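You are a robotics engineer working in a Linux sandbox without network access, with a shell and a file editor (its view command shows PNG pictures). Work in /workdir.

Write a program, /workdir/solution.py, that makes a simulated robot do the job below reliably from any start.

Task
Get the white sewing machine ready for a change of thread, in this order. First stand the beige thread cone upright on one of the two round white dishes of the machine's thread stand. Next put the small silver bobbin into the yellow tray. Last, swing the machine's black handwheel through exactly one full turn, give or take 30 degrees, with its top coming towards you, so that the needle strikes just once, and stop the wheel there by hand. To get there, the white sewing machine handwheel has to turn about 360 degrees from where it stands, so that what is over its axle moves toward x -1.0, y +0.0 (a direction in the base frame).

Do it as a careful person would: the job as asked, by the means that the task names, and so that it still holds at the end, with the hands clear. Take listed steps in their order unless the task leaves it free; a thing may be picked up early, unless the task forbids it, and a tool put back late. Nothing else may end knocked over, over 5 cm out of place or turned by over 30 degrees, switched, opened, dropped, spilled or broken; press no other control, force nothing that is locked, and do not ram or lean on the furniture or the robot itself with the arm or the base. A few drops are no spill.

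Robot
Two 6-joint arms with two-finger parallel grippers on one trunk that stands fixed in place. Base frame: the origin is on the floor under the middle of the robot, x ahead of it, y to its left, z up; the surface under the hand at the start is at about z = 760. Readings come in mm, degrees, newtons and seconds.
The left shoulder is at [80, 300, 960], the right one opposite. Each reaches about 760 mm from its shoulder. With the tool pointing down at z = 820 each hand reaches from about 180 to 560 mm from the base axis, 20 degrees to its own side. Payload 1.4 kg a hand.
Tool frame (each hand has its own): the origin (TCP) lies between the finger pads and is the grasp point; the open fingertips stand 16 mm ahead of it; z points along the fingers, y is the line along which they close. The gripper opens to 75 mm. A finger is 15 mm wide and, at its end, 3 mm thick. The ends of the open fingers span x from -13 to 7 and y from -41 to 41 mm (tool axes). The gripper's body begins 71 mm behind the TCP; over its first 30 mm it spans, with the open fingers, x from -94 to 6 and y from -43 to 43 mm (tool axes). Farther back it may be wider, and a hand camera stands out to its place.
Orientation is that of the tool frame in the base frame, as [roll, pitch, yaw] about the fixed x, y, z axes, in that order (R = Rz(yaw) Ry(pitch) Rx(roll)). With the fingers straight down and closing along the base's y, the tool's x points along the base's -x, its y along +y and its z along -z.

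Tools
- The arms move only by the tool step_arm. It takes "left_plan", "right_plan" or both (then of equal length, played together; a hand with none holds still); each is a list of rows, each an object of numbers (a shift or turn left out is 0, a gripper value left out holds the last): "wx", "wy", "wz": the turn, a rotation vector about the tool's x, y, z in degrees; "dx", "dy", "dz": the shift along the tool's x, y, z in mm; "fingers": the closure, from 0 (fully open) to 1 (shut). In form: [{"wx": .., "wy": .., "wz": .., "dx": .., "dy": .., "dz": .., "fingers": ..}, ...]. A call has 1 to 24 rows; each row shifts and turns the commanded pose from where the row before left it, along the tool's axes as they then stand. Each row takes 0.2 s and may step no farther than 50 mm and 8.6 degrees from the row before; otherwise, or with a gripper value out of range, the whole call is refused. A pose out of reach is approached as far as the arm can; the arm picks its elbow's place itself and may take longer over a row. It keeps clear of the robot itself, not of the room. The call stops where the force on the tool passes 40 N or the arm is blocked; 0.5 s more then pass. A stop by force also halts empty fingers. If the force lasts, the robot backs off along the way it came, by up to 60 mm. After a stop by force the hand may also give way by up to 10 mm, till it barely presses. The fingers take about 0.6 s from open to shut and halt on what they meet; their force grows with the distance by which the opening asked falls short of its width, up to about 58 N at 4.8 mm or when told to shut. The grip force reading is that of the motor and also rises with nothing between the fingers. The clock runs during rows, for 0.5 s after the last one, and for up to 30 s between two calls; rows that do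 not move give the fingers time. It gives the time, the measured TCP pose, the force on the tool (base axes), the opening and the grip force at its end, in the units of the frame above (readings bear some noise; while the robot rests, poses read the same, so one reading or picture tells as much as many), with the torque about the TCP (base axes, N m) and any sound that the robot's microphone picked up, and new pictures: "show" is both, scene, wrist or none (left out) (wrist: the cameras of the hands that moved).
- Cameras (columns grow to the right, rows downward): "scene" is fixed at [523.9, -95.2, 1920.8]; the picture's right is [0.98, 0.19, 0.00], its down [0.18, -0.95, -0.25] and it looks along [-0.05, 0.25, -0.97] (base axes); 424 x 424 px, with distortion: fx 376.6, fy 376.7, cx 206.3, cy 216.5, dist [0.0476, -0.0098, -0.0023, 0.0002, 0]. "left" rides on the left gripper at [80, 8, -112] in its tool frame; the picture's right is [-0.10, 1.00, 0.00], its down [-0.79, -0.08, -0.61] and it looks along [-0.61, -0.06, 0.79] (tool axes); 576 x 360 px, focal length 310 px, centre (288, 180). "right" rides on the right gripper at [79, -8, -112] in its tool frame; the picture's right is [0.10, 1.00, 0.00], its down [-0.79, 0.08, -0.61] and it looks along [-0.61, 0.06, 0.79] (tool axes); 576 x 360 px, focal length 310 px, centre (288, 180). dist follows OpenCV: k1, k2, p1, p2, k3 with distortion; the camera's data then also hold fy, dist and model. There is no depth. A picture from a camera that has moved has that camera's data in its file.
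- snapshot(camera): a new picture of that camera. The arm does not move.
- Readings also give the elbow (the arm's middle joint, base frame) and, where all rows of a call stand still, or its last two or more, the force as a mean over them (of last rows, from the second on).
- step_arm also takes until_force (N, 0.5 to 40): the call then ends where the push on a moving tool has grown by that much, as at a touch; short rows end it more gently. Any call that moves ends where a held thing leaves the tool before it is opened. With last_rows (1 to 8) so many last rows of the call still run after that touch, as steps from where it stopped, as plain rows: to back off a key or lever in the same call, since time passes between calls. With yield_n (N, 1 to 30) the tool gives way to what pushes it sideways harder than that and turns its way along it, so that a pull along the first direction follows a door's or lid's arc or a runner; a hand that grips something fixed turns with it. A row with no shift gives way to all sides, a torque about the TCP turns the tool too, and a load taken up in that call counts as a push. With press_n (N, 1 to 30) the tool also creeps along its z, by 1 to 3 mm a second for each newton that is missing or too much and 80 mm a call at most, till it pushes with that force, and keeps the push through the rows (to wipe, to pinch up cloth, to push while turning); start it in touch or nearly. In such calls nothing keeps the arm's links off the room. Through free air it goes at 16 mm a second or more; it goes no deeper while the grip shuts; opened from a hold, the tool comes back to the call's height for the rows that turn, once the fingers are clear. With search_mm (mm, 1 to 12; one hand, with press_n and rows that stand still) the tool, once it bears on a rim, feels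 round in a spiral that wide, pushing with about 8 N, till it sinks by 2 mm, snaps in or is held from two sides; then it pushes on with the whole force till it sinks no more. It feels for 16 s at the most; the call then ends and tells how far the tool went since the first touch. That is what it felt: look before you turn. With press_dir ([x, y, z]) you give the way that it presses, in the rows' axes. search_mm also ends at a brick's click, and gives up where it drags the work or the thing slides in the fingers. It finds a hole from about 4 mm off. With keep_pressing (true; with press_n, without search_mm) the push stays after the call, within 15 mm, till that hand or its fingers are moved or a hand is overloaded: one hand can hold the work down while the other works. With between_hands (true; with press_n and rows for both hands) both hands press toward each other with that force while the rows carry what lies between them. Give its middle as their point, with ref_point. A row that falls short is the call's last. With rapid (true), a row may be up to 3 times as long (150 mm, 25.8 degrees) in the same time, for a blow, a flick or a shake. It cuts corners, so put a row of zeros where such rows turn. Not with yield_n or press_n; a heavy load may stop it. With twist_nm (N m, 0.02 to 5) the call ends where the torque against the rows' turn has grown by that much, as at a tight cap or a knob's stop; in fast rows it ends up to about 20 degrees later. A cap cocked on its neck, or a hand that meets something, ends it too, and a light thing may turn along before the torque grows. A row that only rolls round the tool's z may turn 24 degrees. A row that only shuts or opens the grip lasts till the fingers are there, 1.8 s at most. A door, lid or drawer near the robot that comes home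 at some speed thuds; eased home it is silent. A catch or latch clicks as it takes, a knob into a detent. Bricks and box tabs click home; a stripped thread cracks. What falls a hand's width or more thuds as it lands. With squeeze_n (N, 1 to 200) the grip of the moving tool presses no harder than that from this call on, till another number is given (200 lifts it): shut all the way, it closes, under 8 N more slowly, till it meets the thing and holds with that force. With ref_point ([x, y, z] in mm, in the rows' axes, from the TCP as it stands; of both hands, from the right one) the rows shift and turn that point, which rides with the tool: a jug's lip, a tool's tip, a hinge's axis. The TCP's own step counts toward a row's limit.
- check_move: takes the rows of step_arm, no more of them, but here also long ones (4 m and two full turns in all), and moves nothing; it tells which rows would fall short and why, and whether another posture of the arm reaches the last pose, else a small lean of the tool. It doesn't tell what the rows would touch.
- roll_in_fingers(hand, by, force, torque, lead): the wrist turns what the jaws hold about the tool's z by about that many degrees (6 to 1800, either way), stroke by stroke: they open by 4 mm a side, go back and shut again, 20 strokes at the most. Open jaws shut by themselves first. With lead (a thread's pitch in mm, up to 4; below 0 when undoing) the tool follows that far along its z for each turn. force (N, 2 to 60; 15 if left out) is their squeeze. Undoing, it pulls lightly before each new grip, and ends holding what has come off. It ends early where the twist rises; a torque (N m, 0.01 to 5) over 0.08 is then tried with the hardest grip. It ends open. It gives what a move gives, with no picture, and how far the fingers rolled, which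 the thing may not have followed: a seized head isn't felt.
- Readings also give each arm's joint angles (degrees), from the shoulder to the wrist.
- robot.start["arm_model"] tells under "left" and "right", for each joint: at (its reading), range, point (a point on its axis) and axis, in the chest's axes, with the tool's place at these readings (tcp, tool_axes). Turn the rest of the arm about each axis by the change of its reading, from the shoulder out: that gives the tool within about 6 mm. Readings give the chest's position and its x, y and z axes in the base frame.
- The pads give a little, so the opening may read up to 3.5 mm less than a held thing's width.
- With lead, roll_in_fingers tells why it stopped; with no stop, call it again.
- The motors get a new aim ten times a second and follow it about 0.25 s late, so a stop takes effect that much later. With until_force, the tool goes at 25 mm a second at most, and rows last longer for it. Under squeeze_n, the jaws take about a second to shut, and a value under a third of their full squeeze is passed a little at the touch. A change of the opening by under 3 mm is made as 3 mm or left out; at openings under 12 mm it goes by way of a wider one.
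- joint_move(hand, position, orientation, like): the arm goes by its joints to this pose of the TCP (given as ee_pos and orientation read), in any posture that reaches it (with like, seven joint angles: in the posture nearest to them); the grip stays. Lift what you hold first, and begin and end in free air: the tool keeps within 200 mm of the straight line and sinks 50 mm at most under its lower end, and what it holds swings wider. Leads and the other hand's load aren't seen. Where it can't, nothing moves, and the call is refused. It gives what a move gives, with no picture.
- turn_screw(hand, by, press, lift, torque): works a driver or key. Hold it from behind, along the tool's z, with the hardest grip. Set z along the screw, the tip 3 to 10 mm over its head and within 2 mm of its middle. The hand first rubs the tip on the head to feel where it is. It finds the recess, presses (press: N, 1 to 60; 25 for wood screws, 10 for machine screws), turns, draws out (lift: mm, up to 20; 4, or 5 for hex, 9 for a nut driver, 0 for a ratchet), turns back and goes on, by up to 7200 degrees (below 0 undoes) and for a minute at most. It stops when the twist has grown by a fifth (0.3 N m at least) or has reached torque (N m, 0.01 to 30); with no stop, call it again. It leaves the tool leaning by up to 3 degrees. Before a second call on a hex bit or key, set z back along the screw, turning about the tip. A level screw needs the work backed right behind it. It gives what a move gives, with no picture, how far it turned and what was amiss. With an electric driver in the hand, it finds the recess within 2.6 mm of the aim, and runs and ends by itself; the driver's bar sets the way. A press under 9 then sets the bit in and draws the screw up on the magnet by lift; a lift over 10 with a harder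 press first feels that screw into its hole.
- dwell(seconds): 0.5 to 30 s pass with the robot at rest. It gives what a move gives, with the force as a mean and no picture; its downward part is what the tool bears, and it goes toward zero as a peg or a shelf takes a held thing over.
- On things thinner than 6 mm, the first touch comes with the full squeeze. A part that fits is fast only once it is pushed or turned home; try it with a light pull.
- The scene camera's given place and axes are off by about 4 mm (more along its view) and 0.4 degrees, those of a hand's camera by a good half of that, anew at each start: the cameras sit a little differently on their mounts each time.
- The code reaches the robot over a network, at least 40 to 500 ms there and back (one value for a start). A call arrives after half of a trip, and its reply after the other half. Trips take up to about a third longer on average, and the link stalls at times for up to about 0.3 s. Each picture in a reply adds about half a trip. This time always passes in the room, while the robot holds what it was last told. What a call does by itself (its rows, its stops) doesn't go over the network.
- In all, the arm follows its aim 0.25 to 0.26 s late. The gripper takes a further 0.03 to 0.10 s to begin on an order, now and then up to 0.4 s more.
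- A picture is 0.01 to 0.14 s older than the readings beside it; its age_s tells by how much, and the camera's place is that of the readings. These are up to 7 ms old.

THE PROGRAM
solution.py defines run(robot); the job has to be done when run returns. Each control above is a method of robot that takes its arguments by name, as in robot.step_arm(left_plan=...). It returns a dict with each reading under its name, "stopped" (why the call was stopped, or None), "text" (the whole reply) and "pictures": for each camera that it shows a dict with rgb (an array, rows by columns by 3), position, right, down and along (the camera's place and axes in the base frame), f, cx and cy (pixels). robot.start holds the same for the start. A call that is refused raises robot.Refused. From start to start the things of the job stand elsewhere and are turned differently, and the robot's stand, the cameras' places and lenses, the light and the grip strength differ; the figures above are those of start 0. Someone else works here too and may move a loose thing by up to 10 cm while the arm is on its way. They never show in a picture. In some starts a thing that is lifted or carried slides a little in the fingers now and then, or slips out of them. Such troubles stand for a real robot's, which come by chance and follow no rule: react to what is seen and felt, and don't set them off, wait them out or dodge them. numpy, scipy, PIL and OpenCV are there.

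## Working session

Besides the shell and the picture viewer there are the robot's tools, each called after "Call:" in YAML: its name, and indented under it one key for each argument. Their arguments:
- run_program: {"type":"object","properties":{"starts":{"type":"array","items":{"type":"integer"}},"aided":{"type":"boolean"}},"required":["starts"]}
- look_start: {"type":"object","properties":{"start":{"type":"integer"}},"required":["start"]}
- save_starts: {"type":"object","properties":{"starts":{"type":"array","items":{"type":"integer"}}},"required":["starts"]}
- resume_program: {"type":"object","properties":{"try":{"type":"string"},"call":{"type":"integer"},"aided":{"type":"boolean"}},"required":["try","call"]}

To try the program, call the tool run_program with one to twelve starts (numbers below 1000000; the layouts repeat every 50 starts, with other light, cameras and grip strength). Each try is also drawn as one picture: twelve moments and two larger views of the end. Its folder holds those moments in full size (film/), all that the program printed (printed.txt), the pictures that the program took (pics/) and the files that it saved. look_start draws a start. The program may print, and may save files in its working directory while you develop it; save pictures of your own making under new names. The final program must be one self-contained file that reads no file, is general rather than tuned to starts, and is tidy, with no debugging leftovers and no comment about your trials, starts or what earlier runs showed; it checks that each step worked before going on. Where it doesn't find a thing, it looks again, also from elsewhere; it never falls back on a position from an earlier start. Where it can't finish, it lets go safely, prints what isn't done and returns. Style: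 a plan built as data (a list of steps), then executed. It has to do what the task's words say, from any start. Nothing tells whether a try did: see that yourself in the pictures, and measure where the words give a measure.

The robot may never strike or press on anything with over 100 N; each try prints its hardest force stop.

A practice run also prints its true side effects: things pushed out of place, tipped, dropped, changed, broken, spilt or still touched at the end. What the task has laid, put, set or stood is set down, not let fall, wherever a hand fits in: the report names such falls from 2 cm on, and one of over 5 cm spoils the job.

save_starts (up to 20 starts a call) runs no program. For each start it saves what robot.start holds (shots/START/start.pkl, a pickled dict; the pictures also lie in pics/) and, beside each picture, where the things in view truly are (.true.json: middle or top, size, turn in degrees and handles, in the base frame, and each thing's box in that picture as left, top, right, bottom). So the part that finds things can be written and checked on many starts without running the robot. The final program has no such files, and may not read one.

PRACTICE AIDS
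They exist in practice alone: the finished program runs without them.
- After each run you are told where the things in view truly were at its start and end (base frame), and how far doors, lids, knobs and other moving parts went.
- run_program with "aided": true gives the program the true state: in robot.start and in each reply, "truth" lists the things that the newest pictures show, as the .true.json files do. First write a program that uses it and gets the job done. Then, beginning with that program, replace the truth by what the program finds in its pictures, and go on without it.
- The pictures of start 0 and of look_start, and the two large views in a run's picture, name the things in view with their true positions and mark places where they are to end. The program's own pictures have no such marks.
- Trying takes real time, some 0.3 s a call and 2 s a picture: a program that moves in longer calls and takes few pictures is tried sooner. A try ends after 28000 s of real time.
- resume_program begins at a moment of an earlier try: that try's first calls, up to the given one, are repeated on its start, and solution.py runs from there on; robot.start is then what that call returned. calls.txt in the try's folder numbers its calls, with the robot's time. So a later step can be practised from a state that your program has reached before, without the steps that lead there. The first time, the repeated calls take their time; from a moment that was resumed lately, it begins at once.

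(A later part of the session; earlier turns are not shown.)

```bash
cd /workdir; cat src/i_bobbin.py src/d_find.py
```

```text
# ---------------------------------------------------------------- the bobbin

PINCH = shift([3.0, 0.0, 5.0 - FINGERTIP])  # from the middle of the pinched bobbin to the tool
PICK_OPENING, LAY_OPENING = 56.0, 42.0


def top_grip(place, azimuth, dip):
    return shift(place + 7.0 * UP) @ aim(azimuth, dip) @ PINCH


def hovering(grip, distance):
    """The tool drawn back along its fingers, so that the hand's camera still sees the place."""
    return shift(0.2 * distance * UP) @ grip @ shift([0, 0, -0.8 * distance])


def best_top_grip(job, hand, place, dip, opening):
    """The ease and the azimuth of the best grip at a place: within reach, with nothing dark under the fingertips."""
    grips = top_grip(place, AZIMUTHS, dip)
    stages = np.stack([hovering(grips, distance) for distance in (0.0, 30.0, 70.0)], axis=1)
    ease = np.minimum(job.rig.room_now().ease(hand, stages, opening, touching=("table",), ignoring=("bobbin",)), 0.7)
    tips = apply(grips, np.column_stack(combinations((-12, 6), np.array([-1.4, -1, 1, 1.4]) * opening / 2, [FINGERTIP])))
    ease -= (1 - ramp(job.rig.overview.values("light", tips, 1.0), 0.3, 0.5)).mean(axis=1) * (opening == PICK_OPENING)
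    ease -= 0.001 * np.abs(wrap(AZIMUTHS - heading(place - ARM_BASE[hand])))
    return ease.max(), AZIMUTHS[np.argmax(ease)]


def best_laying(job, hand, tray, dip):
    """The ease, the offset along the tray, the azimuth and the dip for laying down a bobbin taken at that dip."""
    options = []
    for offset, change in zip(*combinations((0.0, -25.0, 25.0), (0.0, -10.0, 10.0, -20.0, 20.0))):
        ease, azimuth = best_top_grip(job, hand, apply(tray, [(offset, 0, TRAY_FLOOR)])[0], dip + change, LAY_OPENING)
        options.append((ease - 0.004 * abs(offset) - 0.012 * abs(change), offset, azimuth, dip + change))
        if options[0][0] > 0.4:
            break
    return max(options)


def choose_bobbin_grip(job, place, tray):
    options = []
    for hand in HANDS:
        for dip in (100.0, 90.0, 80.0, 70.0, 60.0, 50.0):
            picking, azimuth = best_top_grip(job, hand, place, dip, PICK_OPENING)
            if picking > -0.3:
                laying = best_laying(job, hand, tray, dip)[0]
                options.append((min(picking, laying + 0.2) - 0.005 * abs(dip - 80), hand, azimuth, dip))
    score, *choice = max(options, default=(-1.0,))
    job.note("bobbin grip", best=score, choice=str(choice))  # DEV
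    if score < -0.3:
        raise Trouble("neither arm reaches both the bobbin and the tray")
    return choice


def sight_bobbin(job, view, place, reach):
    """Where the hand's camera shows the bobbin, within reach of a place."""
    likeness, seen = max(find_bobbins(view, patch(place, reach, 1.5), 2, 20.0), key=lambda lead: lead[0], default=(0, None))
    job.note("bobbin seen", guess=place, seen=seen, scores=[likeness])  # DEV
    if likeness < 0.42:
        raise job.lose_track("bobbin")
    return seen


def take_bobbin(job):
    rig, tray, place = job.rig, locate(job, "tray"), locate(job, "bobbin")[:3, 3]
    job.false_leads.append(place)
    job.record("bobbin", None)
    hand, azimuth, dip = choose_bobbin_grip(job, place, tray)
    arm = job.use(hand)
    arm.travel(hovering(top_grip(place, azimuth, dip), 70.0))
    arm.fingers(PICK_OPENING)
    arm.settle(4.0)
    view = rig.look(hand)
    offset = fingertip_offset(view, arm.pose, arm.opening)
    if offset is not None:
        view.pose, rig.camera_fixes[hand] = view.pose @ shift(offset), rig.camera_fixes[hand] @ shift(offset)
    place = sight_bobbin(job, view, place, 45.0)
    job.false_leads.pop()
    arm.slide(hovering(top_grip(place, azimuth, dip), 28.0))
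    arm.settle()
    goal = place = sight_bobbin(job, rig.look(hand), place, 18.0)
    for _ in range(3):
        arm.slide(backed(top_grip(goal, azimuth, dip), 0.0, 12.0))
        arm.settle(1.5)
        arm.lower_to_touch(30.0)
        arm.rest()
        place = sight_bobbin(job, rig.look(hand), place, 15.0)
        miss = place + 7.0 * UP - (arm.pose @ inverse(PINCH))[:3, 3]
        job.note("table", miss=miss)  # DEV
        if length(miss[:2]) < 5 and miss[2] > -6:
            break
        goal = goal + miss * (1, 1, 0)
        arm.slide(backed(arm.aimed, 0.0, 12.0))
    arm.fingers(0.0, 20.0)
    job.note("bobbin gripped", opening=arm.opening)  # DEV
    if not 8 < arm.opening < 30:
        raise job.lose_track("bobbin")
    job.origin = arm.pose
    job.take_up("bobbin", inverse(arm.pose) @ shift(place))
    arm.slide(backed(arm.aimed, 0.0, 40.0))
    arm.refuge = None
    check_hold(job)


def lay_bobbin(job):
    rig, arm, tray = job.rig, job.arm, locate(job, "tray")
    ease, offset, azimuth, dip = best_laying(job, arm.hand, tray, np.degrees(np.arctan2(-job.hold[2, 2], -job.hold[0, 2])))
    job.note("laying", ease=ease, offset=offset, az=azimuth, dip=dip)  # DEV
    middle = [(offset, 0.0, TRAY_FLOOR)]
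    arm.travel(hovering(top_grip(apply(tray, middle)[0], azimuth, dip), 70.0))
    arm.settle(4.0)
    check_hold(job)
    seen = find_tray(rig.look(arm.hand), patch(tray[:3, 3], 45.0, 5.0))
    job.note("tray seen", tray=tray, seen=seen, opening=arm.opening)  # DEV
    if seen is None or abs(seen[:3, 0] @ tray[:3, 0]) < 0.85:
        raise job.lose_track("tray")
    place = seen[:3, 3] + offset * seen[:3, 0] * np.sign(seen[:3, 0] @ tray[:3, 0]) + TRAY_FLOOR * UP
    arm.slide(hovering(top_grip(place, azimuth, dip), 28.0))
    arm.settle(3.0)
    if not yellow_round(rig.look(arm.hand), place):
        raise job.lose_track("tray")
    set_down(job, top_grip(place, azimuth, dip), LAY_OPENING)
    arm.slide(backed(arm.aimed, 0.0, 20.0), push=np.zeros(3))
    arm.slide(hovering(arm.aimed, 50.0))
    arm.fingers(WIDEST)
    view = rig.look(arm.hand)
    job.bobbin_laid = yellow_round(view, sight_bobbin(job, view, place, 45.0))
    if not job.bobbin_laid:
        raise Trouble("the bobbin lies outside of the tray")


# ---------------------------------------------------------------- finding the loose things and the wheel
# A part is a convex shape, the channel in which its outline shows, and whether that rises or falls outward.

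CONE_PARTS = ((rims(CONE_FOOT), "greenness", -1), (rims(CONE_THREAD), "colour", 0), (rims(CONE_TIP), "greenness", -1))
CONE_PATCHES = tuple((part[0], channel, -1) for part, channel in zip(CONE_PARTS, ("deep green", "thread", "deep green")))
TRAY_PARTS = ((np.vstack([ring((x * (TRAY_SIZE[0] / 2 - inset - 8), y * (TRAY_SIZE[1] / 2 - inset - 8), z), 8, 8)
                          for x in (-1, 1) for y in (-1, 1) for inset, z in ((3, 0), (0, TRAY_SIZE[2]))]),
               "yellowness", -1),)
WHEEL_PARTS = ((np.vstack([ring((0, y, 0), r, 32, axis=1) for y, r in WHEEL_PROFILE]), "light", 1),)


def table_spots(machine, pitch):
    """A grid of places on the near part of the table and on the machine's bed."""
    spots = np.column_stack(combinations(np.arange(TABLE[0] + 4, TABLE[1], pitch), np.arange(TABLE[2] + 4, 450, pitch),
                                         [TABLE_TOP]))
    spots[(spots[:, 0] > BED[0]) & (spots[:, 0] < BED[1]) & (spots[:, 1] > BED[2]), 2] = BED_TOP
    return apply(machine, spots)


def patch(middle, reach, pitch):
    """A level grid of places round a point."""
    steps = np.arange(-reach, reach + 0.01, pitch)
    return middle + np.column_stack(combinations(steps, steps, [0.0]))


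def silhouette(view, parts, pose):
    """Strokes round each part as the view sees it, in the thing's own frame, without those behind other parts."""
    hulls = [view.project(apply(pose, points)).astype(np.float32) for points, _, _ in parts]
    starts, ends, owners = [], [], []
    for owner, ((points, _, _), pixels) in enumerate(zip(parts, hulls)):
        order = cv2.convexHull(pixels, returnPoints=False).ravel()
        loop = np.append(order, order[0])
        run = np.concatenate([[0], np.cumsum(length(np.diff(pixels[loop], axis=0)))])
        marks = np.linspace(0, run[-1], int(np.clip(run[-1] / 3, 16, 90)), endpoint=False)
        here, ahead = (np.column_stack([np.interp(marks + lead, run, points[loop, k]) for k in range(3)])
                       for lead in (0.0, 0.2))
        others = [apply(pose, p) for k, (p, _, _) in enumerate(parts) if k != owner]
        free = sample(view.shape_mask(others).astype(np.float32), view.project(apply(pose, here))) < 0.99
        starts.append(here[free])
        ends.append(ahead[free])
        owners.append(np.full(free.sum(), owner))
    return np.vstack(starts), np.vstack(ends), np.concatenate(owners)


def fit_thing(view, parts, pose, spread, reaches, pivot_height=0.0):
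    """Lay a thing's outline on the picture. The spread is that of its shifts and turns along the base's axes."""
    pivot, strokes = apply(pose, [pivot_height * UP])[0], {}

    def moved(p):
        return shift(pivot + p[:3]) @ twist(p[3:]) @ shift(-pivot) @ pose

    def outline(p, renew=False):
        if renew:
            strokes["starts"], strokes["ends"], strokes["owners"] = silhouette(view, parts, moved(p))
        pixels = view.project(apply(moved(p), strokes["starts"]))
        return pixels, normals_of(pixels, view.project(apply(moved(p), strokes["ends"])))

    def find_edges(pixels, normals, reach):
        offsets, steepness = np.zeros((2, len(pixels)))
        for owner, (_, channel, sign) in enumerate(parts):
            mine = strokes["owners"] == owner
            offsets[mine], steepness[mine] = nearest_edges(view.channels[channel], pixels[mine], normals[mine], reach, sign)
        clear = view.shows(pixels + (reach + 1) * normals) & view.shows(pixels - (reach + 1) * normals)
        return offsets, clear * np.maximum(ramp(steepness, 0.005, 0.035), 1e-3)

    best, share = fit_outline(outline, find_edges, spread, reaches)
    return moved(best), share


def lying(azimuth):
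    """Pose of a cone on its side whose tip points along the azimuth, from the point under its middle."""
    slope = np.degrees(np.arctan2(CONE_FOOT[1][1] - CONE_THREAD[1][1], CONE_THREAD[1][0] - CONE_FOOT[1][0]))
    return turn(2, azimuth) @ shift([-70.0, 0.0, CONE_FOOT[1][1]]) @ turn(1, 90.0 + slope)


def cone_likeness(view, poses):
    """How well, from 0 to 1, the colours of the picture fit the cone at each pose."""
    feet, axes = poses[:, :3, 3], poses[:, :3, 2]
    sideways = np.cross(axes, feet + 70 * axes - view.eye)
    sideways /= np.maximum(length(sideways)[:, None], 1e-6)

    def mean(channel, spots, unseen):
        heights, offsets = np.array(spots, float).T
        points = feet[:, None] + heights[:, None] * axes[:, None] + offsets[:, None] * sideways[:, None]
        return view.values(channel, points, unseen).mean(axis=1)

    thread = mean("beige", [(h, s * (21 - h / 18)) for h in (30, 50, 70, 90, 115) for s in (-1, 1)], 0.4)
    beside = mean("beige", [(h, s * (37 - h / 16)) for h in (40, 70, 100, 125) for s in (-1, 1)], 0.3)
    tip = mean("green", [(142, -5), (142, 5), (146, 0)], 0.4)
    foot = mean("green", [(5, -32), (5, 32)], 0.4)
    return (np.sqrt(thread * (tip + foot) / 2) + thread - 0.5 * beside) / 2


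def find_cone(view, spots):
    """The cone's pose on one of the spots, upright or lying; None if it does not show."""
    beige = cv2.dilate(blur(view.channels["beige"] * ~view.covered, 1.0), np.ones((13, 13)))
    upright = shift(spots[sample(beige, view.project(spots + 70 * UP)) > 0.4])
    fallen = shift(spots[sample(beige, view.project(spots + 28 * UP)) > 0.4])[::2]
    poses = np.concatenate([upright, (fallen[:, None] @ lying(np.arange(0.0, 360.0, 12.0))).reshape(-1, 4, 4)])
    if not len(poses):
        return None
    scores = cone_likeness(view, poses) + 0.03 * poses[:, 2, 2]
    pose = poses[np.argmax(scores)]
    if scores.max() < 0.5:
        return None
    return fit_thing(view, CONE_PARTS, pose, (6, 6, 0.5, 0.1, 0.1, 0.1 if pose[2, 2] > 0.9 else 6), (3, 2, 2))[0]


def sight_cone(view, guess, leaning):
    """The cone's pose from close by, within about `leaning` degrees of the guess; None if it does not show."""
    steps = np.arange(-30.0, 31.0, 5.0)
    shifts = np.column_stack(combinations(steps, steps, steps[3:-3]))
    near = shift(shifts) @ guess
    starts, found = [guess, near[np.argmax(cone_likeness(view, near) - 0.001 * length(shifts))]], []
    labels = cv2.connectedComponents((view.channels["deep green"] > 0.5).astype(np.uint8))[1]
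    for label in np.flatnonzero(np.bincount(labels.ravel())[1:] > 150) + 1:
        rays = view.rays(np.argwhere(labels == label)[:, ::-1])
        middle = rays.mean(axis=0)
        sideways = np.cross(middle, guess[:3, 2])
        distance = 2 * CONE_TIP[0][1] / np.ptp(rays @ sideways / length(sideways))
        if 90 < distance < 420:
            starts.append(shift(view.eye + distance * middle - apply(guess, [(0, 0, 139)])[0]) @ guess)
    for pose in starts:
        inside = view.project(apply(pose, np.column_stack(combinations((-12, 0, 12), (-12, 0, 12), (70, 85, 100)))))
        inside = inside[view.shows(inside)]
        if len(inside) < 6 or sample(view.channels["beige"], inside).mean() < 0.4:
            continue
        hue = np.median(sample(view.channels["hue"], inside), axis=0)
        view.channels["thread"] = ramp(-length(blur(view.channels["hue"], 0.8) - hue), -0.14, -0.04)
        pose = fit_thing(view, CONE_PATCHES, pose, (12, 12, 12, *[leaning] * 3), (12, 8, 5), 120.0)[0]
        pose, share = fit_thing(view, CONE_PARTS, pose, (4, 4, 4, *[leaning / 2] * 3), (3, 2, 2), 120.0)
        ends = apply(pose, rims(((145.0, 8.0), (6.0, 33.0)), 8))
        if share > 0.55 and view.values("deep green", ends, 0.0).max() > 0.3:
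            found.append((share, pose))
    return max(found, key=lambda item: item[0])[1] if found else None


def find_tray(view, spots):
    """The tray's pose on one of the spots, its x along its long side; None if it does not show."""
    reach = int(60 * np.median(view.scale(spots))) * 2 + 1
    yellow = cv2.dilate(blur(view.channels["yellow"] * ~view.covered, 2.0), np.ones((reach, reach)))
    spots = spots[sample(yellow, view.project(spots)) > 0.6]
    if not len(spots):
        return None
    poses = (shift(spots)[:, None] @ turn(2, np.arange(0.0, 180.0, 7.5))).reshape(-1, 4, 4)
    inside = np.column_stack(combinations(np.linspace(-66, 66, 6), np.linspace(-36, 36, 4), [12.0]))
    outside = np.array([(x, y, 12.0) for x in (-60, -20, 20, 60) for y in (-56, 56)]
                       + [(x, y, 12.0) for x in (-86, 86) for y in (-30, 0, 30)])
    scores = (view.values("yellow", apply(poses, inside), 0.45).mean(axis=1)
              - 0.5 * view.values("yellow", apply(poses, outside), 0.0).mean(axis=1))
    if scores.max() < 0.6:
        return None
    reaches = np.array([12, 8, 5]) * max(view.scale(spots).mean(), 0.35)
    return fit_thing(view, TRAY_PARTS, poses[np.argmax(scores)], (8, 8, 3, 0.1, 0.1, 8), (*reaches, 2))[0]


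def yellow_round(view, place):
    """Whether the tray's yellow shows all round a place, as far as that can be seen."""
    return np.mean(view.values("yellow", apply(shift(place), ring((0, 0, 0), 26.0, 16)), 0.6)) > 0.62


def bobbin_likeness(view, spots):
    """How clearly, from 0 to 1, a colourless disc of the bobbin's size shows on each spot.

    From close by, its bore and the near side of its lower rim count too.
    """
    scale = np.median(view.scale(spots))
    width = np.clip(1.2 * scale, 1.0, 2.5)
    tones = np.log(blur(view.colours, 0.6 * width))

    def support(rim):
        starts = spots[:, None] + rim
        return edge_support(view, tones, starts, starts + np.cross(UP, rim) / BOBBIN_RADIUS, width, faint=0.03)

    rim = ring((0, 0, BOBBIN_HEIGHT), BOBBIN_RADIUS, 20)
    top = support(rim)
    likeness = (top + np.minimum(top, np.roll(top, 10, axis=1))).mean(axis=1) / 2
    if scale > 1.0:
        lower = rim * (1, 1, 0)
        lower = lower[np.argsort(lower @ (view.eye - spots.mean(axis=0)))[-7:]]
        bore = ring((0, 0, BOBBIN_HEIGHT), BOBBIN_BORE, 8)
        likeness = 0.5 * likeness + 0.25 * support(lower).mean(axis=1) + 0.25 * support(bore).mean(axis=1)
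    middle = sample(tones, view.project(spots[:, None] + rim[::2] * (0.5, 0.5, 1))).mean(axis=1)
    return likeness * ramp(-np.ptp(middle, axis=1), -0.5, -0.25)


def find_bobbins(view, spots, count, doubt=0.0):
    """The likeliest places of the bobbin among the spots, as (likeness, place), best first.

    The spots may truly lie up to `doubt` nearer to the camera or farther from it.
    """
    def deepened(places, steps):
        rays = (places - view.eye) / length(places - view.eye)[:, None]
        return np.vstack([places + depth * rays for depth in (np.linspace(-doubt, doubt, steps) if doubt else [0.0])])

    spots, found = spots[view.shows(view.project(spots + BOBBIN_HEIGHT * UP))], []
    if not len(spots):
        return found
    scores = bobbin_likeness(view, deepened(spots, 3)).reshape(-1, len(spots)).max(axis=0)
    while len(found) < count and scores.max() > 0.1:
        close = deepened(patch(spots[np.argmax(scores)], 3, 0.5), 17)
        fine = bobbin_likeness(view, close)
        found.append((fine.max(), close[np.argmax(fine)]))
        scores[length(spots - spots[np.argmax(scores)]) < 25] = 0
    return sorted(found, key=lambda item: -item[0])


def sight_wheel(view, guess, reach):
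    """The frame of the wheel's face, no farther than `reach` from the guess; None if it does not show."""
    steps = np.arange(-reach, reach + 0.1, 3.0)
    poses = guess @ shift(np.column_stack(combinations(steps, steps[::2], steps)))

    def lightness(radius):
        return ramp(view.values("light", apply(poses, ring((0, 3, 0), radius, 24, axis=1)), 0.37), 0.25, 0.55).mean(axis=1)

    pose = poses[np.argmax(lightness(WHEEL_RADIUS + 6) - lightness(WHEEL_RADIUS - 5) - lightness(WHEEL_RADIUS - 20))]
    pose, share = fit_thing(view, WHEEL_PARTS, pose, (reach / 3, reach / 4, reach / 3, 1, 0.1, 1), (10, 7, 5, 3, 2))
    return shift(pose[:3, 3] - guess[:3, 3]) @ guess if share > 0.6 else None


def spoke(angles, radii):
    """Points on the wheel's face; the angle runs from its top toward the operator."""
    angles = np.radians(angles)
    return np.stack([-radii * np.sin(angles), 0 * radii * angles, radii * np.cos(angles)], axis=-1)


def find_mark(view, wheel):
    """The angle of the white mark on the wheel's face, or None."""
    angles = np.arange(0.0, 360.0)
    pixels = view.project(apply(wheel, spoke(angles[:, None], np.arange(29.0, 47.0, 2.0)) - (0, 1, 0)))
    shown, light = view.shows(pixels), sample(view.channels["light"], pixels)
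    flanks = [(np.roll(shown, k, axis=0), np.roll(light, k, axis=0)) for k in (-13, 13)]
    shown = shown & flanks[0][0] & flanks[1][0]
    contrast = (shown * ramp(light - np.maximum(flanks[0][1], flanks[1][1]), 0.15, 0.45)).sum(axis=1)
    contrast = ndimage.gaussian_filter1d(contrast / np.maximum(shown.sum(axis=1), 4), 3.0, mode="wrap")
    return angles[np.argmax(contrast)] if contrast.max() > 0.45 else None


def fingertip_offset(view, tool, opening):
    """The shift of a hand camera that puts the fingertips where its picture shows them against a light ground."""
    tips = apply(tool, [(4.5, side * (opening / 2 + 2.3), FINGERTIP) for side in (-1, 1)])
    misses = []
    for column, row in view.project(tips):
        left, top = int(column) - 18, int(row) - 18
        window = view.channels["light"][top:top + 37, left:left + 37]
        ground, finger = np.median(window[:4]), window[-4:].min()
        if window[:4].min() < 0.75 * ground or finger > 0.5 * ground:
            return None
        rows, columns = np.nonzero(window < (ground + finger) / 2)
        misses.append((left + columns[rows <= rows.min() + 2].mean() - column, top + rows.min() - row))
    return -np.append(np.mean(misses, axis=0), 0) / view.scale(tips).mean() if np.ptp(misses, axis=0).max() < 9 else None
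```

```bash
cd /workdir; cat src/b_shapes.py src/e_room.py; cat dev/logs.py dev/harness.py dev/build.py
```

```text
# ---------------------------------------------------------------- sizes of the things
# The machine's frame lies on the floor under the wheel: x leads away from the operator, y along the axle.

TABLE_TOP = 780.0
TABLE = (-262.0, 298.0, -311.0, 889.0)
BED, BED_TOP = (-130.0, 130.0, -5.0, 515.0), 798.0
WHEEL_FACE, WHEEL_RADIUS = np.array([0.0, -13.0, 1005.0]), 55.0
WHEEL_PROFILE = ((0.0, 52.0), (3.0, 55.0), (18.0, 55.0), (27.0, 50.0))  # (depth behind the face, radius)
POLE = (230.0, -171.0)
DISHES, DISH_RADIUS = np.array([(230.0, -86.0, 966.0), (230.0, -256.0, 966.0)]), 55.0
MACHINE_BOXES = np.array([(*BED, TABLE_TOP, BED_TOP),
                          (-62, 62, 20, 160, 798, 1075),       # pillar
                          (-95, -60, 40, 155, 838, 958),       # stitch dial and reverse lever
                          (-55, 80, 160, 400, 945, 1065),      # arm
                          (-85, -50, 200, 260, 990, 1035),     # thread tension
                          (-10, 10, 190, 220, 1060, 1125),     # spool pin
                          (-70, 80, 390, 500, 798, 1070),      # head
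                          (-10, 20, 440, 470, 1060, 1125)])    # presser screw
WHEEL_BOXES = np.array([(-55, 55, -13, 20, 975, 1035), (-44, 44, -13, 20, 961, 1049), (-30, 30, -13, 20, 950, 1060)])
STAND_POSTS = np.array([(*POLE, 10, TABLE_TOP, 1450), (*POLE, 32, TABLE_TOP, 792), (*POLE, 34, 945, 962)])
DISH_POSTS = np.array([(x, y, DISH_RADIUS, z - 14, z) for x, y, z in DISHES])
CLUTTER = (-270.0, 700.0, -1100.0, -345.0, 0.0, 950.0)  # kept out of: the crowded bench past the table's end
TRUNK_BOXES = np.array([(-100, 160, -450, 450, 800, 860), (-100, -20, -40, 40, 860, 1900)])

# The cone from its foot up, as (height, radius) of the rims of its green foot, its thread and its green tip.
CONE_FOOT = ((0.0, 37.0), (4.0, 37.0), (16.0, 29.5))
CONE_THREAD = ((16.0, 29.5), (127.0, 22.0))
CONE_TIP = ((127.0, 11.7), (147.0, 10.5))
CONE_BALLS = np.vstack([[(26 * np.cos(a), 26 * np.sin(a), 10, 12) for a in np.radians(np.arange(0, 360, 45))],
                        chain((0, 0, 31, 30), (0, 0, 112, 24), 6), [(0, 0, 137, 14)]])
BOBBIN_RADIUS, BOBBIN_BORE, BOBBIN_HEIGHT = 13.0, 3.1, 11.0
BOBBIN_BOXES = np.array([(-11, 11, -11, 11, 0, BOBBIN_HEIGHT)])
TRAY_SIZE, TRAY_FLOOR = (150.0, 90.0, 18.0), 3.0
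TRAY_WALLS = np.array([(-75, 75, -45, -40, 0, 18), (-75, 75, 40, 45, 0, 18), (-75, -70, -45, 45, 0, 18), (70, 75, -45, 45, 0, 18)])
CONE_ANYWHERE = np.array([(*TABLE[:3], 450.0, TABLE_TOP, 930.0)])  # kept out of while the cone's place is unknown


def ring(centre, radius, count, axis=2):
    angles = np.linspace(0, 2 * np.pi, count, endpoint=False)
    across = np.eye(3)[[(axis + 1) % 3, (axis + 2) % 3]]
    return np.asarray(centre, float) + radius * np.column_stack([np.cos(angles), np.sin(angles)]) @ across


def rims(profile, count=20):
    return np.vstack([ring((0, 0, height), radius, count) for height, radius in profile])


def corners(box):
    return np.column_stack(combinations(box[0:2], box[2:4], box[4:6])).astype(float)


def post_rims(post):
    x, y, radius, bottom, top = post
    return rims(((bottom, radius), (top, radius))) + (x, y, 0)


def placed(pose, balls):
    return np.column_stack([apply(pose, balls[:, :3]), balls[:, 3]])


# ---------------------------------------------------------------- keeping clear of the room

ROOMY = 45.0  # the gap that a travelling arm likes to keep


def box_gaps(points, box):
    x, y, z = (np.abs(points[..., k] - (box[2 * k] + box[2 * k + 1]) / 2) - (box[2 * k + 1] - box[2 * k]) / 2
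               for k in range(3))
    outside = np.sqrt(np.maximum(x, 0) ** 2 + np.maximum(y, 0) ** 2 + np.maximum(z, 0) ** 2)
    return outside + np.minimum(np.maximum(np.maximum(x, y), z), 0)


def post_gaps(points, post):
    x, y, radius, bottom, top = post
    out = np.hypot(points[..., 0] - x, points[..., 1] - y) - radius
    up = np.abs(points[..., 2] - (bottom + top) / 2) - (top - bottom) / 2
    return np.hypot(np.maximum(out, 0), np.maximum(up, 0)) + np.minimum(np.maximum(out, up), 0)


def ball_gaps(points, balls):
    """Gaps to a cluster of balls; far from it, those to one ball round them all."""
    middle = balls[:, :3].mean(axis=0)
    gaps = length(points - middle) - np.max(length(balls[:, :3] - middle) + balls[:, 3])
    near = gaps < 2 * ROOMY
    gaps[near] = (spatial.distance.cdist(points[near], balls[:, :3]) - balls[:, 3]).min(axis=1)
    return gaps


class Room:
    """Named obstacles, each a gap function, a frame and the shapes that stand in that frame."""

    def __init__(self, machine):
        self.obstacles = {"table": (box_gaps, machine, [(-3000, 3000, -3000, 3000, 0, TABLE_TOP)]),
                          "bench": (box_gaps, machine, [CLUTTER]),
                          "machine": (box_gaps, machine, MACHINE_BOXES),
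                          "wheel": (box_gaps, machine, WHEEL_BOXES),
                          "stand": (post_gaps, machine, STAND_POSTS),
                          "dishes": (post_gaps, machine, DISH_POSTS),
                          "trunk": (box_gaps, np.eye(4), TRUNK_BOXES)}

    def put_balls(self, name, *clusters):
        self.obstacles[name] = (ball_gaps, np.eye(4), [balls for balls in clusters if len(balls)])

    def put_boxes(self, name, frame, boxes):
        self.obstacles[name] = (box_gaps, frame, boxes)

    def remove(self, name):
        self.obstacles.pop(name, None)

    def gaps(self, hand, joints, opening, load=None, touching=(), ignoring=()):
        """Each of the arm's balls' gap to the nearest obstacle, but for those ignored or touched by fingers and load."""
        centres, radii = arm_balls(hand, joints, opening, load)
        nearest = np.full(centres.shape[:-1], 999.0)
        for name, (gaps_to, frame, shapes) in self.obstacles.items():
            if name != hand and name not in ignoring:
                counted = slice(SHOULDER_BALLS, BALLS_BEFORE_FINGERS if name in touching else None)
                points = apply(inverse(frame), centres[..., counted, :])
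                for shape in shapes:
                    nearest[..., counted] = np.minimum(nearest[..., counted], gaps_to(points, shape))
        return nearest - radii

    def ease(self, hand, poses, opening, load=None, touching=(), ignoring=()):
        """How comfortably the arm takes each row of poses: 1 with room to spare, 0 or less where it cannot."""
        joints = solve_joints(hand, poses)
        ease = np.minimum(joint_room(joints).min(axis=-1) / 18.0, 1.0)
        reachable = ease > 0
        if reachable.any():
            gaps = self.gaps(hand, joints[reachable], opening, load, touching, ignoring).min(axis=(-2, -1))
            ease[reachable] = np.minimum(ease[reachable], gaps / 35.0)
        return ease

    def route(self, hand, start, goal, opening, load=None):
        """A smooth path of joint angles that keeps clear, found by refining random bends of the straight one."""
        shares = np.linspace(0, 1, 36)[:, None]
        straight = start + shares * (goal - start)
        bumps = np.hstack([special.comb(4, k) * shares ** k * (1 - shares) ** (4 - k) for k in (1, 2, 3)])
        ends = np.array([start, goal])
        end_gaps, end_centres = self.gaps(hand, ends, opening, load), arm_balls(hand, ends, opening, load)[0]

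        def judge(bends):
            paths = straight + bumps @ bends
            centres, gaps = arm_balls(hand, paths, opening, load)[0], self.gaps(hand, paths, opening, load)
            wanted = np.minimum(ROOMY, np.minimum(*(end_gaps[k] + 0.3 * length(centres - end_centres[k]) for k in (0, 1))))
            lack = np.maximum(wanted - gaps, 0).max(axis=-1)
            strain = np.maximum(np.minimum(4.0, joint_room(ends).min()) - joint_room(paths), 0)
            travel = length(np.diff(centres, axis=1)).max(axis=-1).sum(axis=-1)
            costs = travel + 2.0 * (lack ** 2).mean(axis=1) ** 0.5 * 20 + 300.0 * strain.mean(axis=1)
            if load is not None:
                uprights = tool_pose(hand, paths)[..., 2, :3]
                costs += 600.0 * length(uprights - uprights[:, :1]).max(axis=1)
            clear = (gaps > np.minimum(0.4 * wanted, wanted - 4.0)).all(axis=(1, 2)) & (strain.max(axis=1) < 2)
            return costs + 1000.0 * ~clear, clear, lack.max(axis=1)

        dice, best = np.random.default_rng(0), np.zeros((1, 3, 6))
        _, clear, lack = judge(best)
        for spread in (45.0, 90.0):
            if clear[0] and (lack[0] < 6 or spread > 45):
                break
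            middle, spread = np.zeros((3, 6)), np.full((3, 6), spread) * (0.7, 0.7, 1, 1, 0.6, 0.3)
            for _ in range(10):
                bends = np.concatenate([best[:1], middle + spread * dice.standard_normal((90, 3, 6))])
                costs, clear, lack = judge(bends)
                order = np.argsort(costs)[:12]
                best, clear, lack = bends[order], clear[order], lack[order]
                middle, spread = best.mean(axis=0), 0.7 * best.std(axis=0) + 0.25 * spread
        if not clear[0]:
            raise Trouble(f"the {hand} arm has no clear way")
        return straight + bumps @ best[0]
import sys,glob,pickle;sys.path[:0]=['/workdir/dev']
from wire import *
import S
from S import *
np.set_printoptions(precision=1,suppress=True,linewidth=170)
def logs(*runs):
    for n in runs:
        for f in sorted(glob.glob(f'/workdir/runs/{n:03d}_*/log.pkl')): yield (f.split('/')[-2],*pickle.load(open(f,'rb')))
def tool(r,h):
    ro,pi,ya=r[h+'_orientation'];return shift(r[h+'_ee_pos'])@turn(2,ya)@turn(1,pi)@turn(0,ro)
def joints(r,h): return np.array(r[h+'_joint angles'])[[0,1,3,4,5,6]]
def view_at(log,i,cam,fix=None):
    while cam not in (log[i][2].get('pictures') or {}): i-=1
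    r={}
    for k in range(i+1): r.update(log[k][2])
    v=View(log[i][2]['pictures'][cam])
    if fix is not None: v.pose=v.pose@fix
    for h in HANDS:
        if h==cam: v.covered|=v.shape_mask([apply(tool(r,h),x) for x in gripper_shapes(r[h+'_opening'])],8)
        else: v.covered|=v.ball_mask(*arm_balls(h,joints(r,h),r[h+'_opening']))
    return v,r
def overlay(v,items,k=1,col=(255,0,0)):
    im=cv2.resize(v.rgb.astype('u1'),None,fx=k,fy=k,interpolation=cv2.INTER_CUBIC)
    for parts,pose in items:
        if pose is None: continue
        for x,y in (v.project(apply(pose,silhouette(v,parts,pose)[0]))+.5)*k-.5:
            if 0<=x<im.shape[1]-1 and 0<=y<im.shape[0]-1: im[int(round(y)),int(round(x))]=col
    return im
def truth(r,name): return [x for x in r.get('truth',[]) if x['name']==name]
def show(v):
    if v is None or isinstance(v,(str,bool,np.bool_)): return str(v)
    if np.shape(v)==(4,4): v=v[:3,3]
    v=np.asarray(v,float)
    return ('%.2f'%v if abs(v)<2 else '%.1f'%v) if v.ndim==0 else '['+' '.join(show(x) for x in v)+']'
def story(log,notes,only=None):
    for i,tag,kw in notes:
        if only and not any(tag.startswith(o) for o in only): continue
        print(i,'%.0fs'%log[i][2].get('time',-1),tag,*[f'{k}={show(v)}' for k,v in kw.items() if k not in('hand','fixes','M')])
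if __name__=='__main__':
    for name,log,notes in logs(*[int(a) for a in sys.argv[1:] if a.isdigit()]):
        print('==',name);story(log,notes,[a for a in sys.argv[1:] if not a.isdigit()])
"""dev only: logs every reply and builds solution.py"""
import pickle,time,traceback,numpy as np
class Logged:
    def __init__(s,robot): s._r=robot;s.start=robot.start;s.Refused=robot.Refused;s.log=[('start',{},robot.start)];s.notes=[]
    def __getattr__(s,name):
        f=getattr(s._r,name)
        def g(**kw):
            r=f(**kw);s.log.append((name,kw,r));return r
        return g
    def note(s,tag,**kw): s.notes.append((len(s.log)-1,tag,kw))
    def save(s): pickle.dump((s.log,s.notes),open('log.pkl','wb'))
def wrapped(run):
    def go(robot):
        np.set_printoptions(precision=1,suppress=True,linewidth=170)
        L=Logged(robot)
        try: run(L)
        except Exception: traceback.print_exc(limit=-4)
        finally: L.save()
    return go
import glob,sys,re
def text(dev=True):
    s=''.join(open(f).read() for f in sorted(glob.glob('/workdir/src/?_*.py')))
    return s if dev else ''.join(l for l in s.splitlines(True) if not l.rstrip().endswith('# DEV'))
if __name__=='__main__':
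    open('/workdir/dev/S.py','w').write(text())
    if len(sys.argv)>1:
        if sys.argv[1]=='final': open('/workdir/solution.py','w').write(text(False))
        else:
            extra=open(sys.argv[2]).read() if len(sys.argv)>2 else ''
            open('/workdir/solution.py','w').write(text()+extra+"\n\nimport sys;sys.path.insert(0,'/workdir/dev')\nimport harness\nrun=harness.wrapped(run)\n")
```

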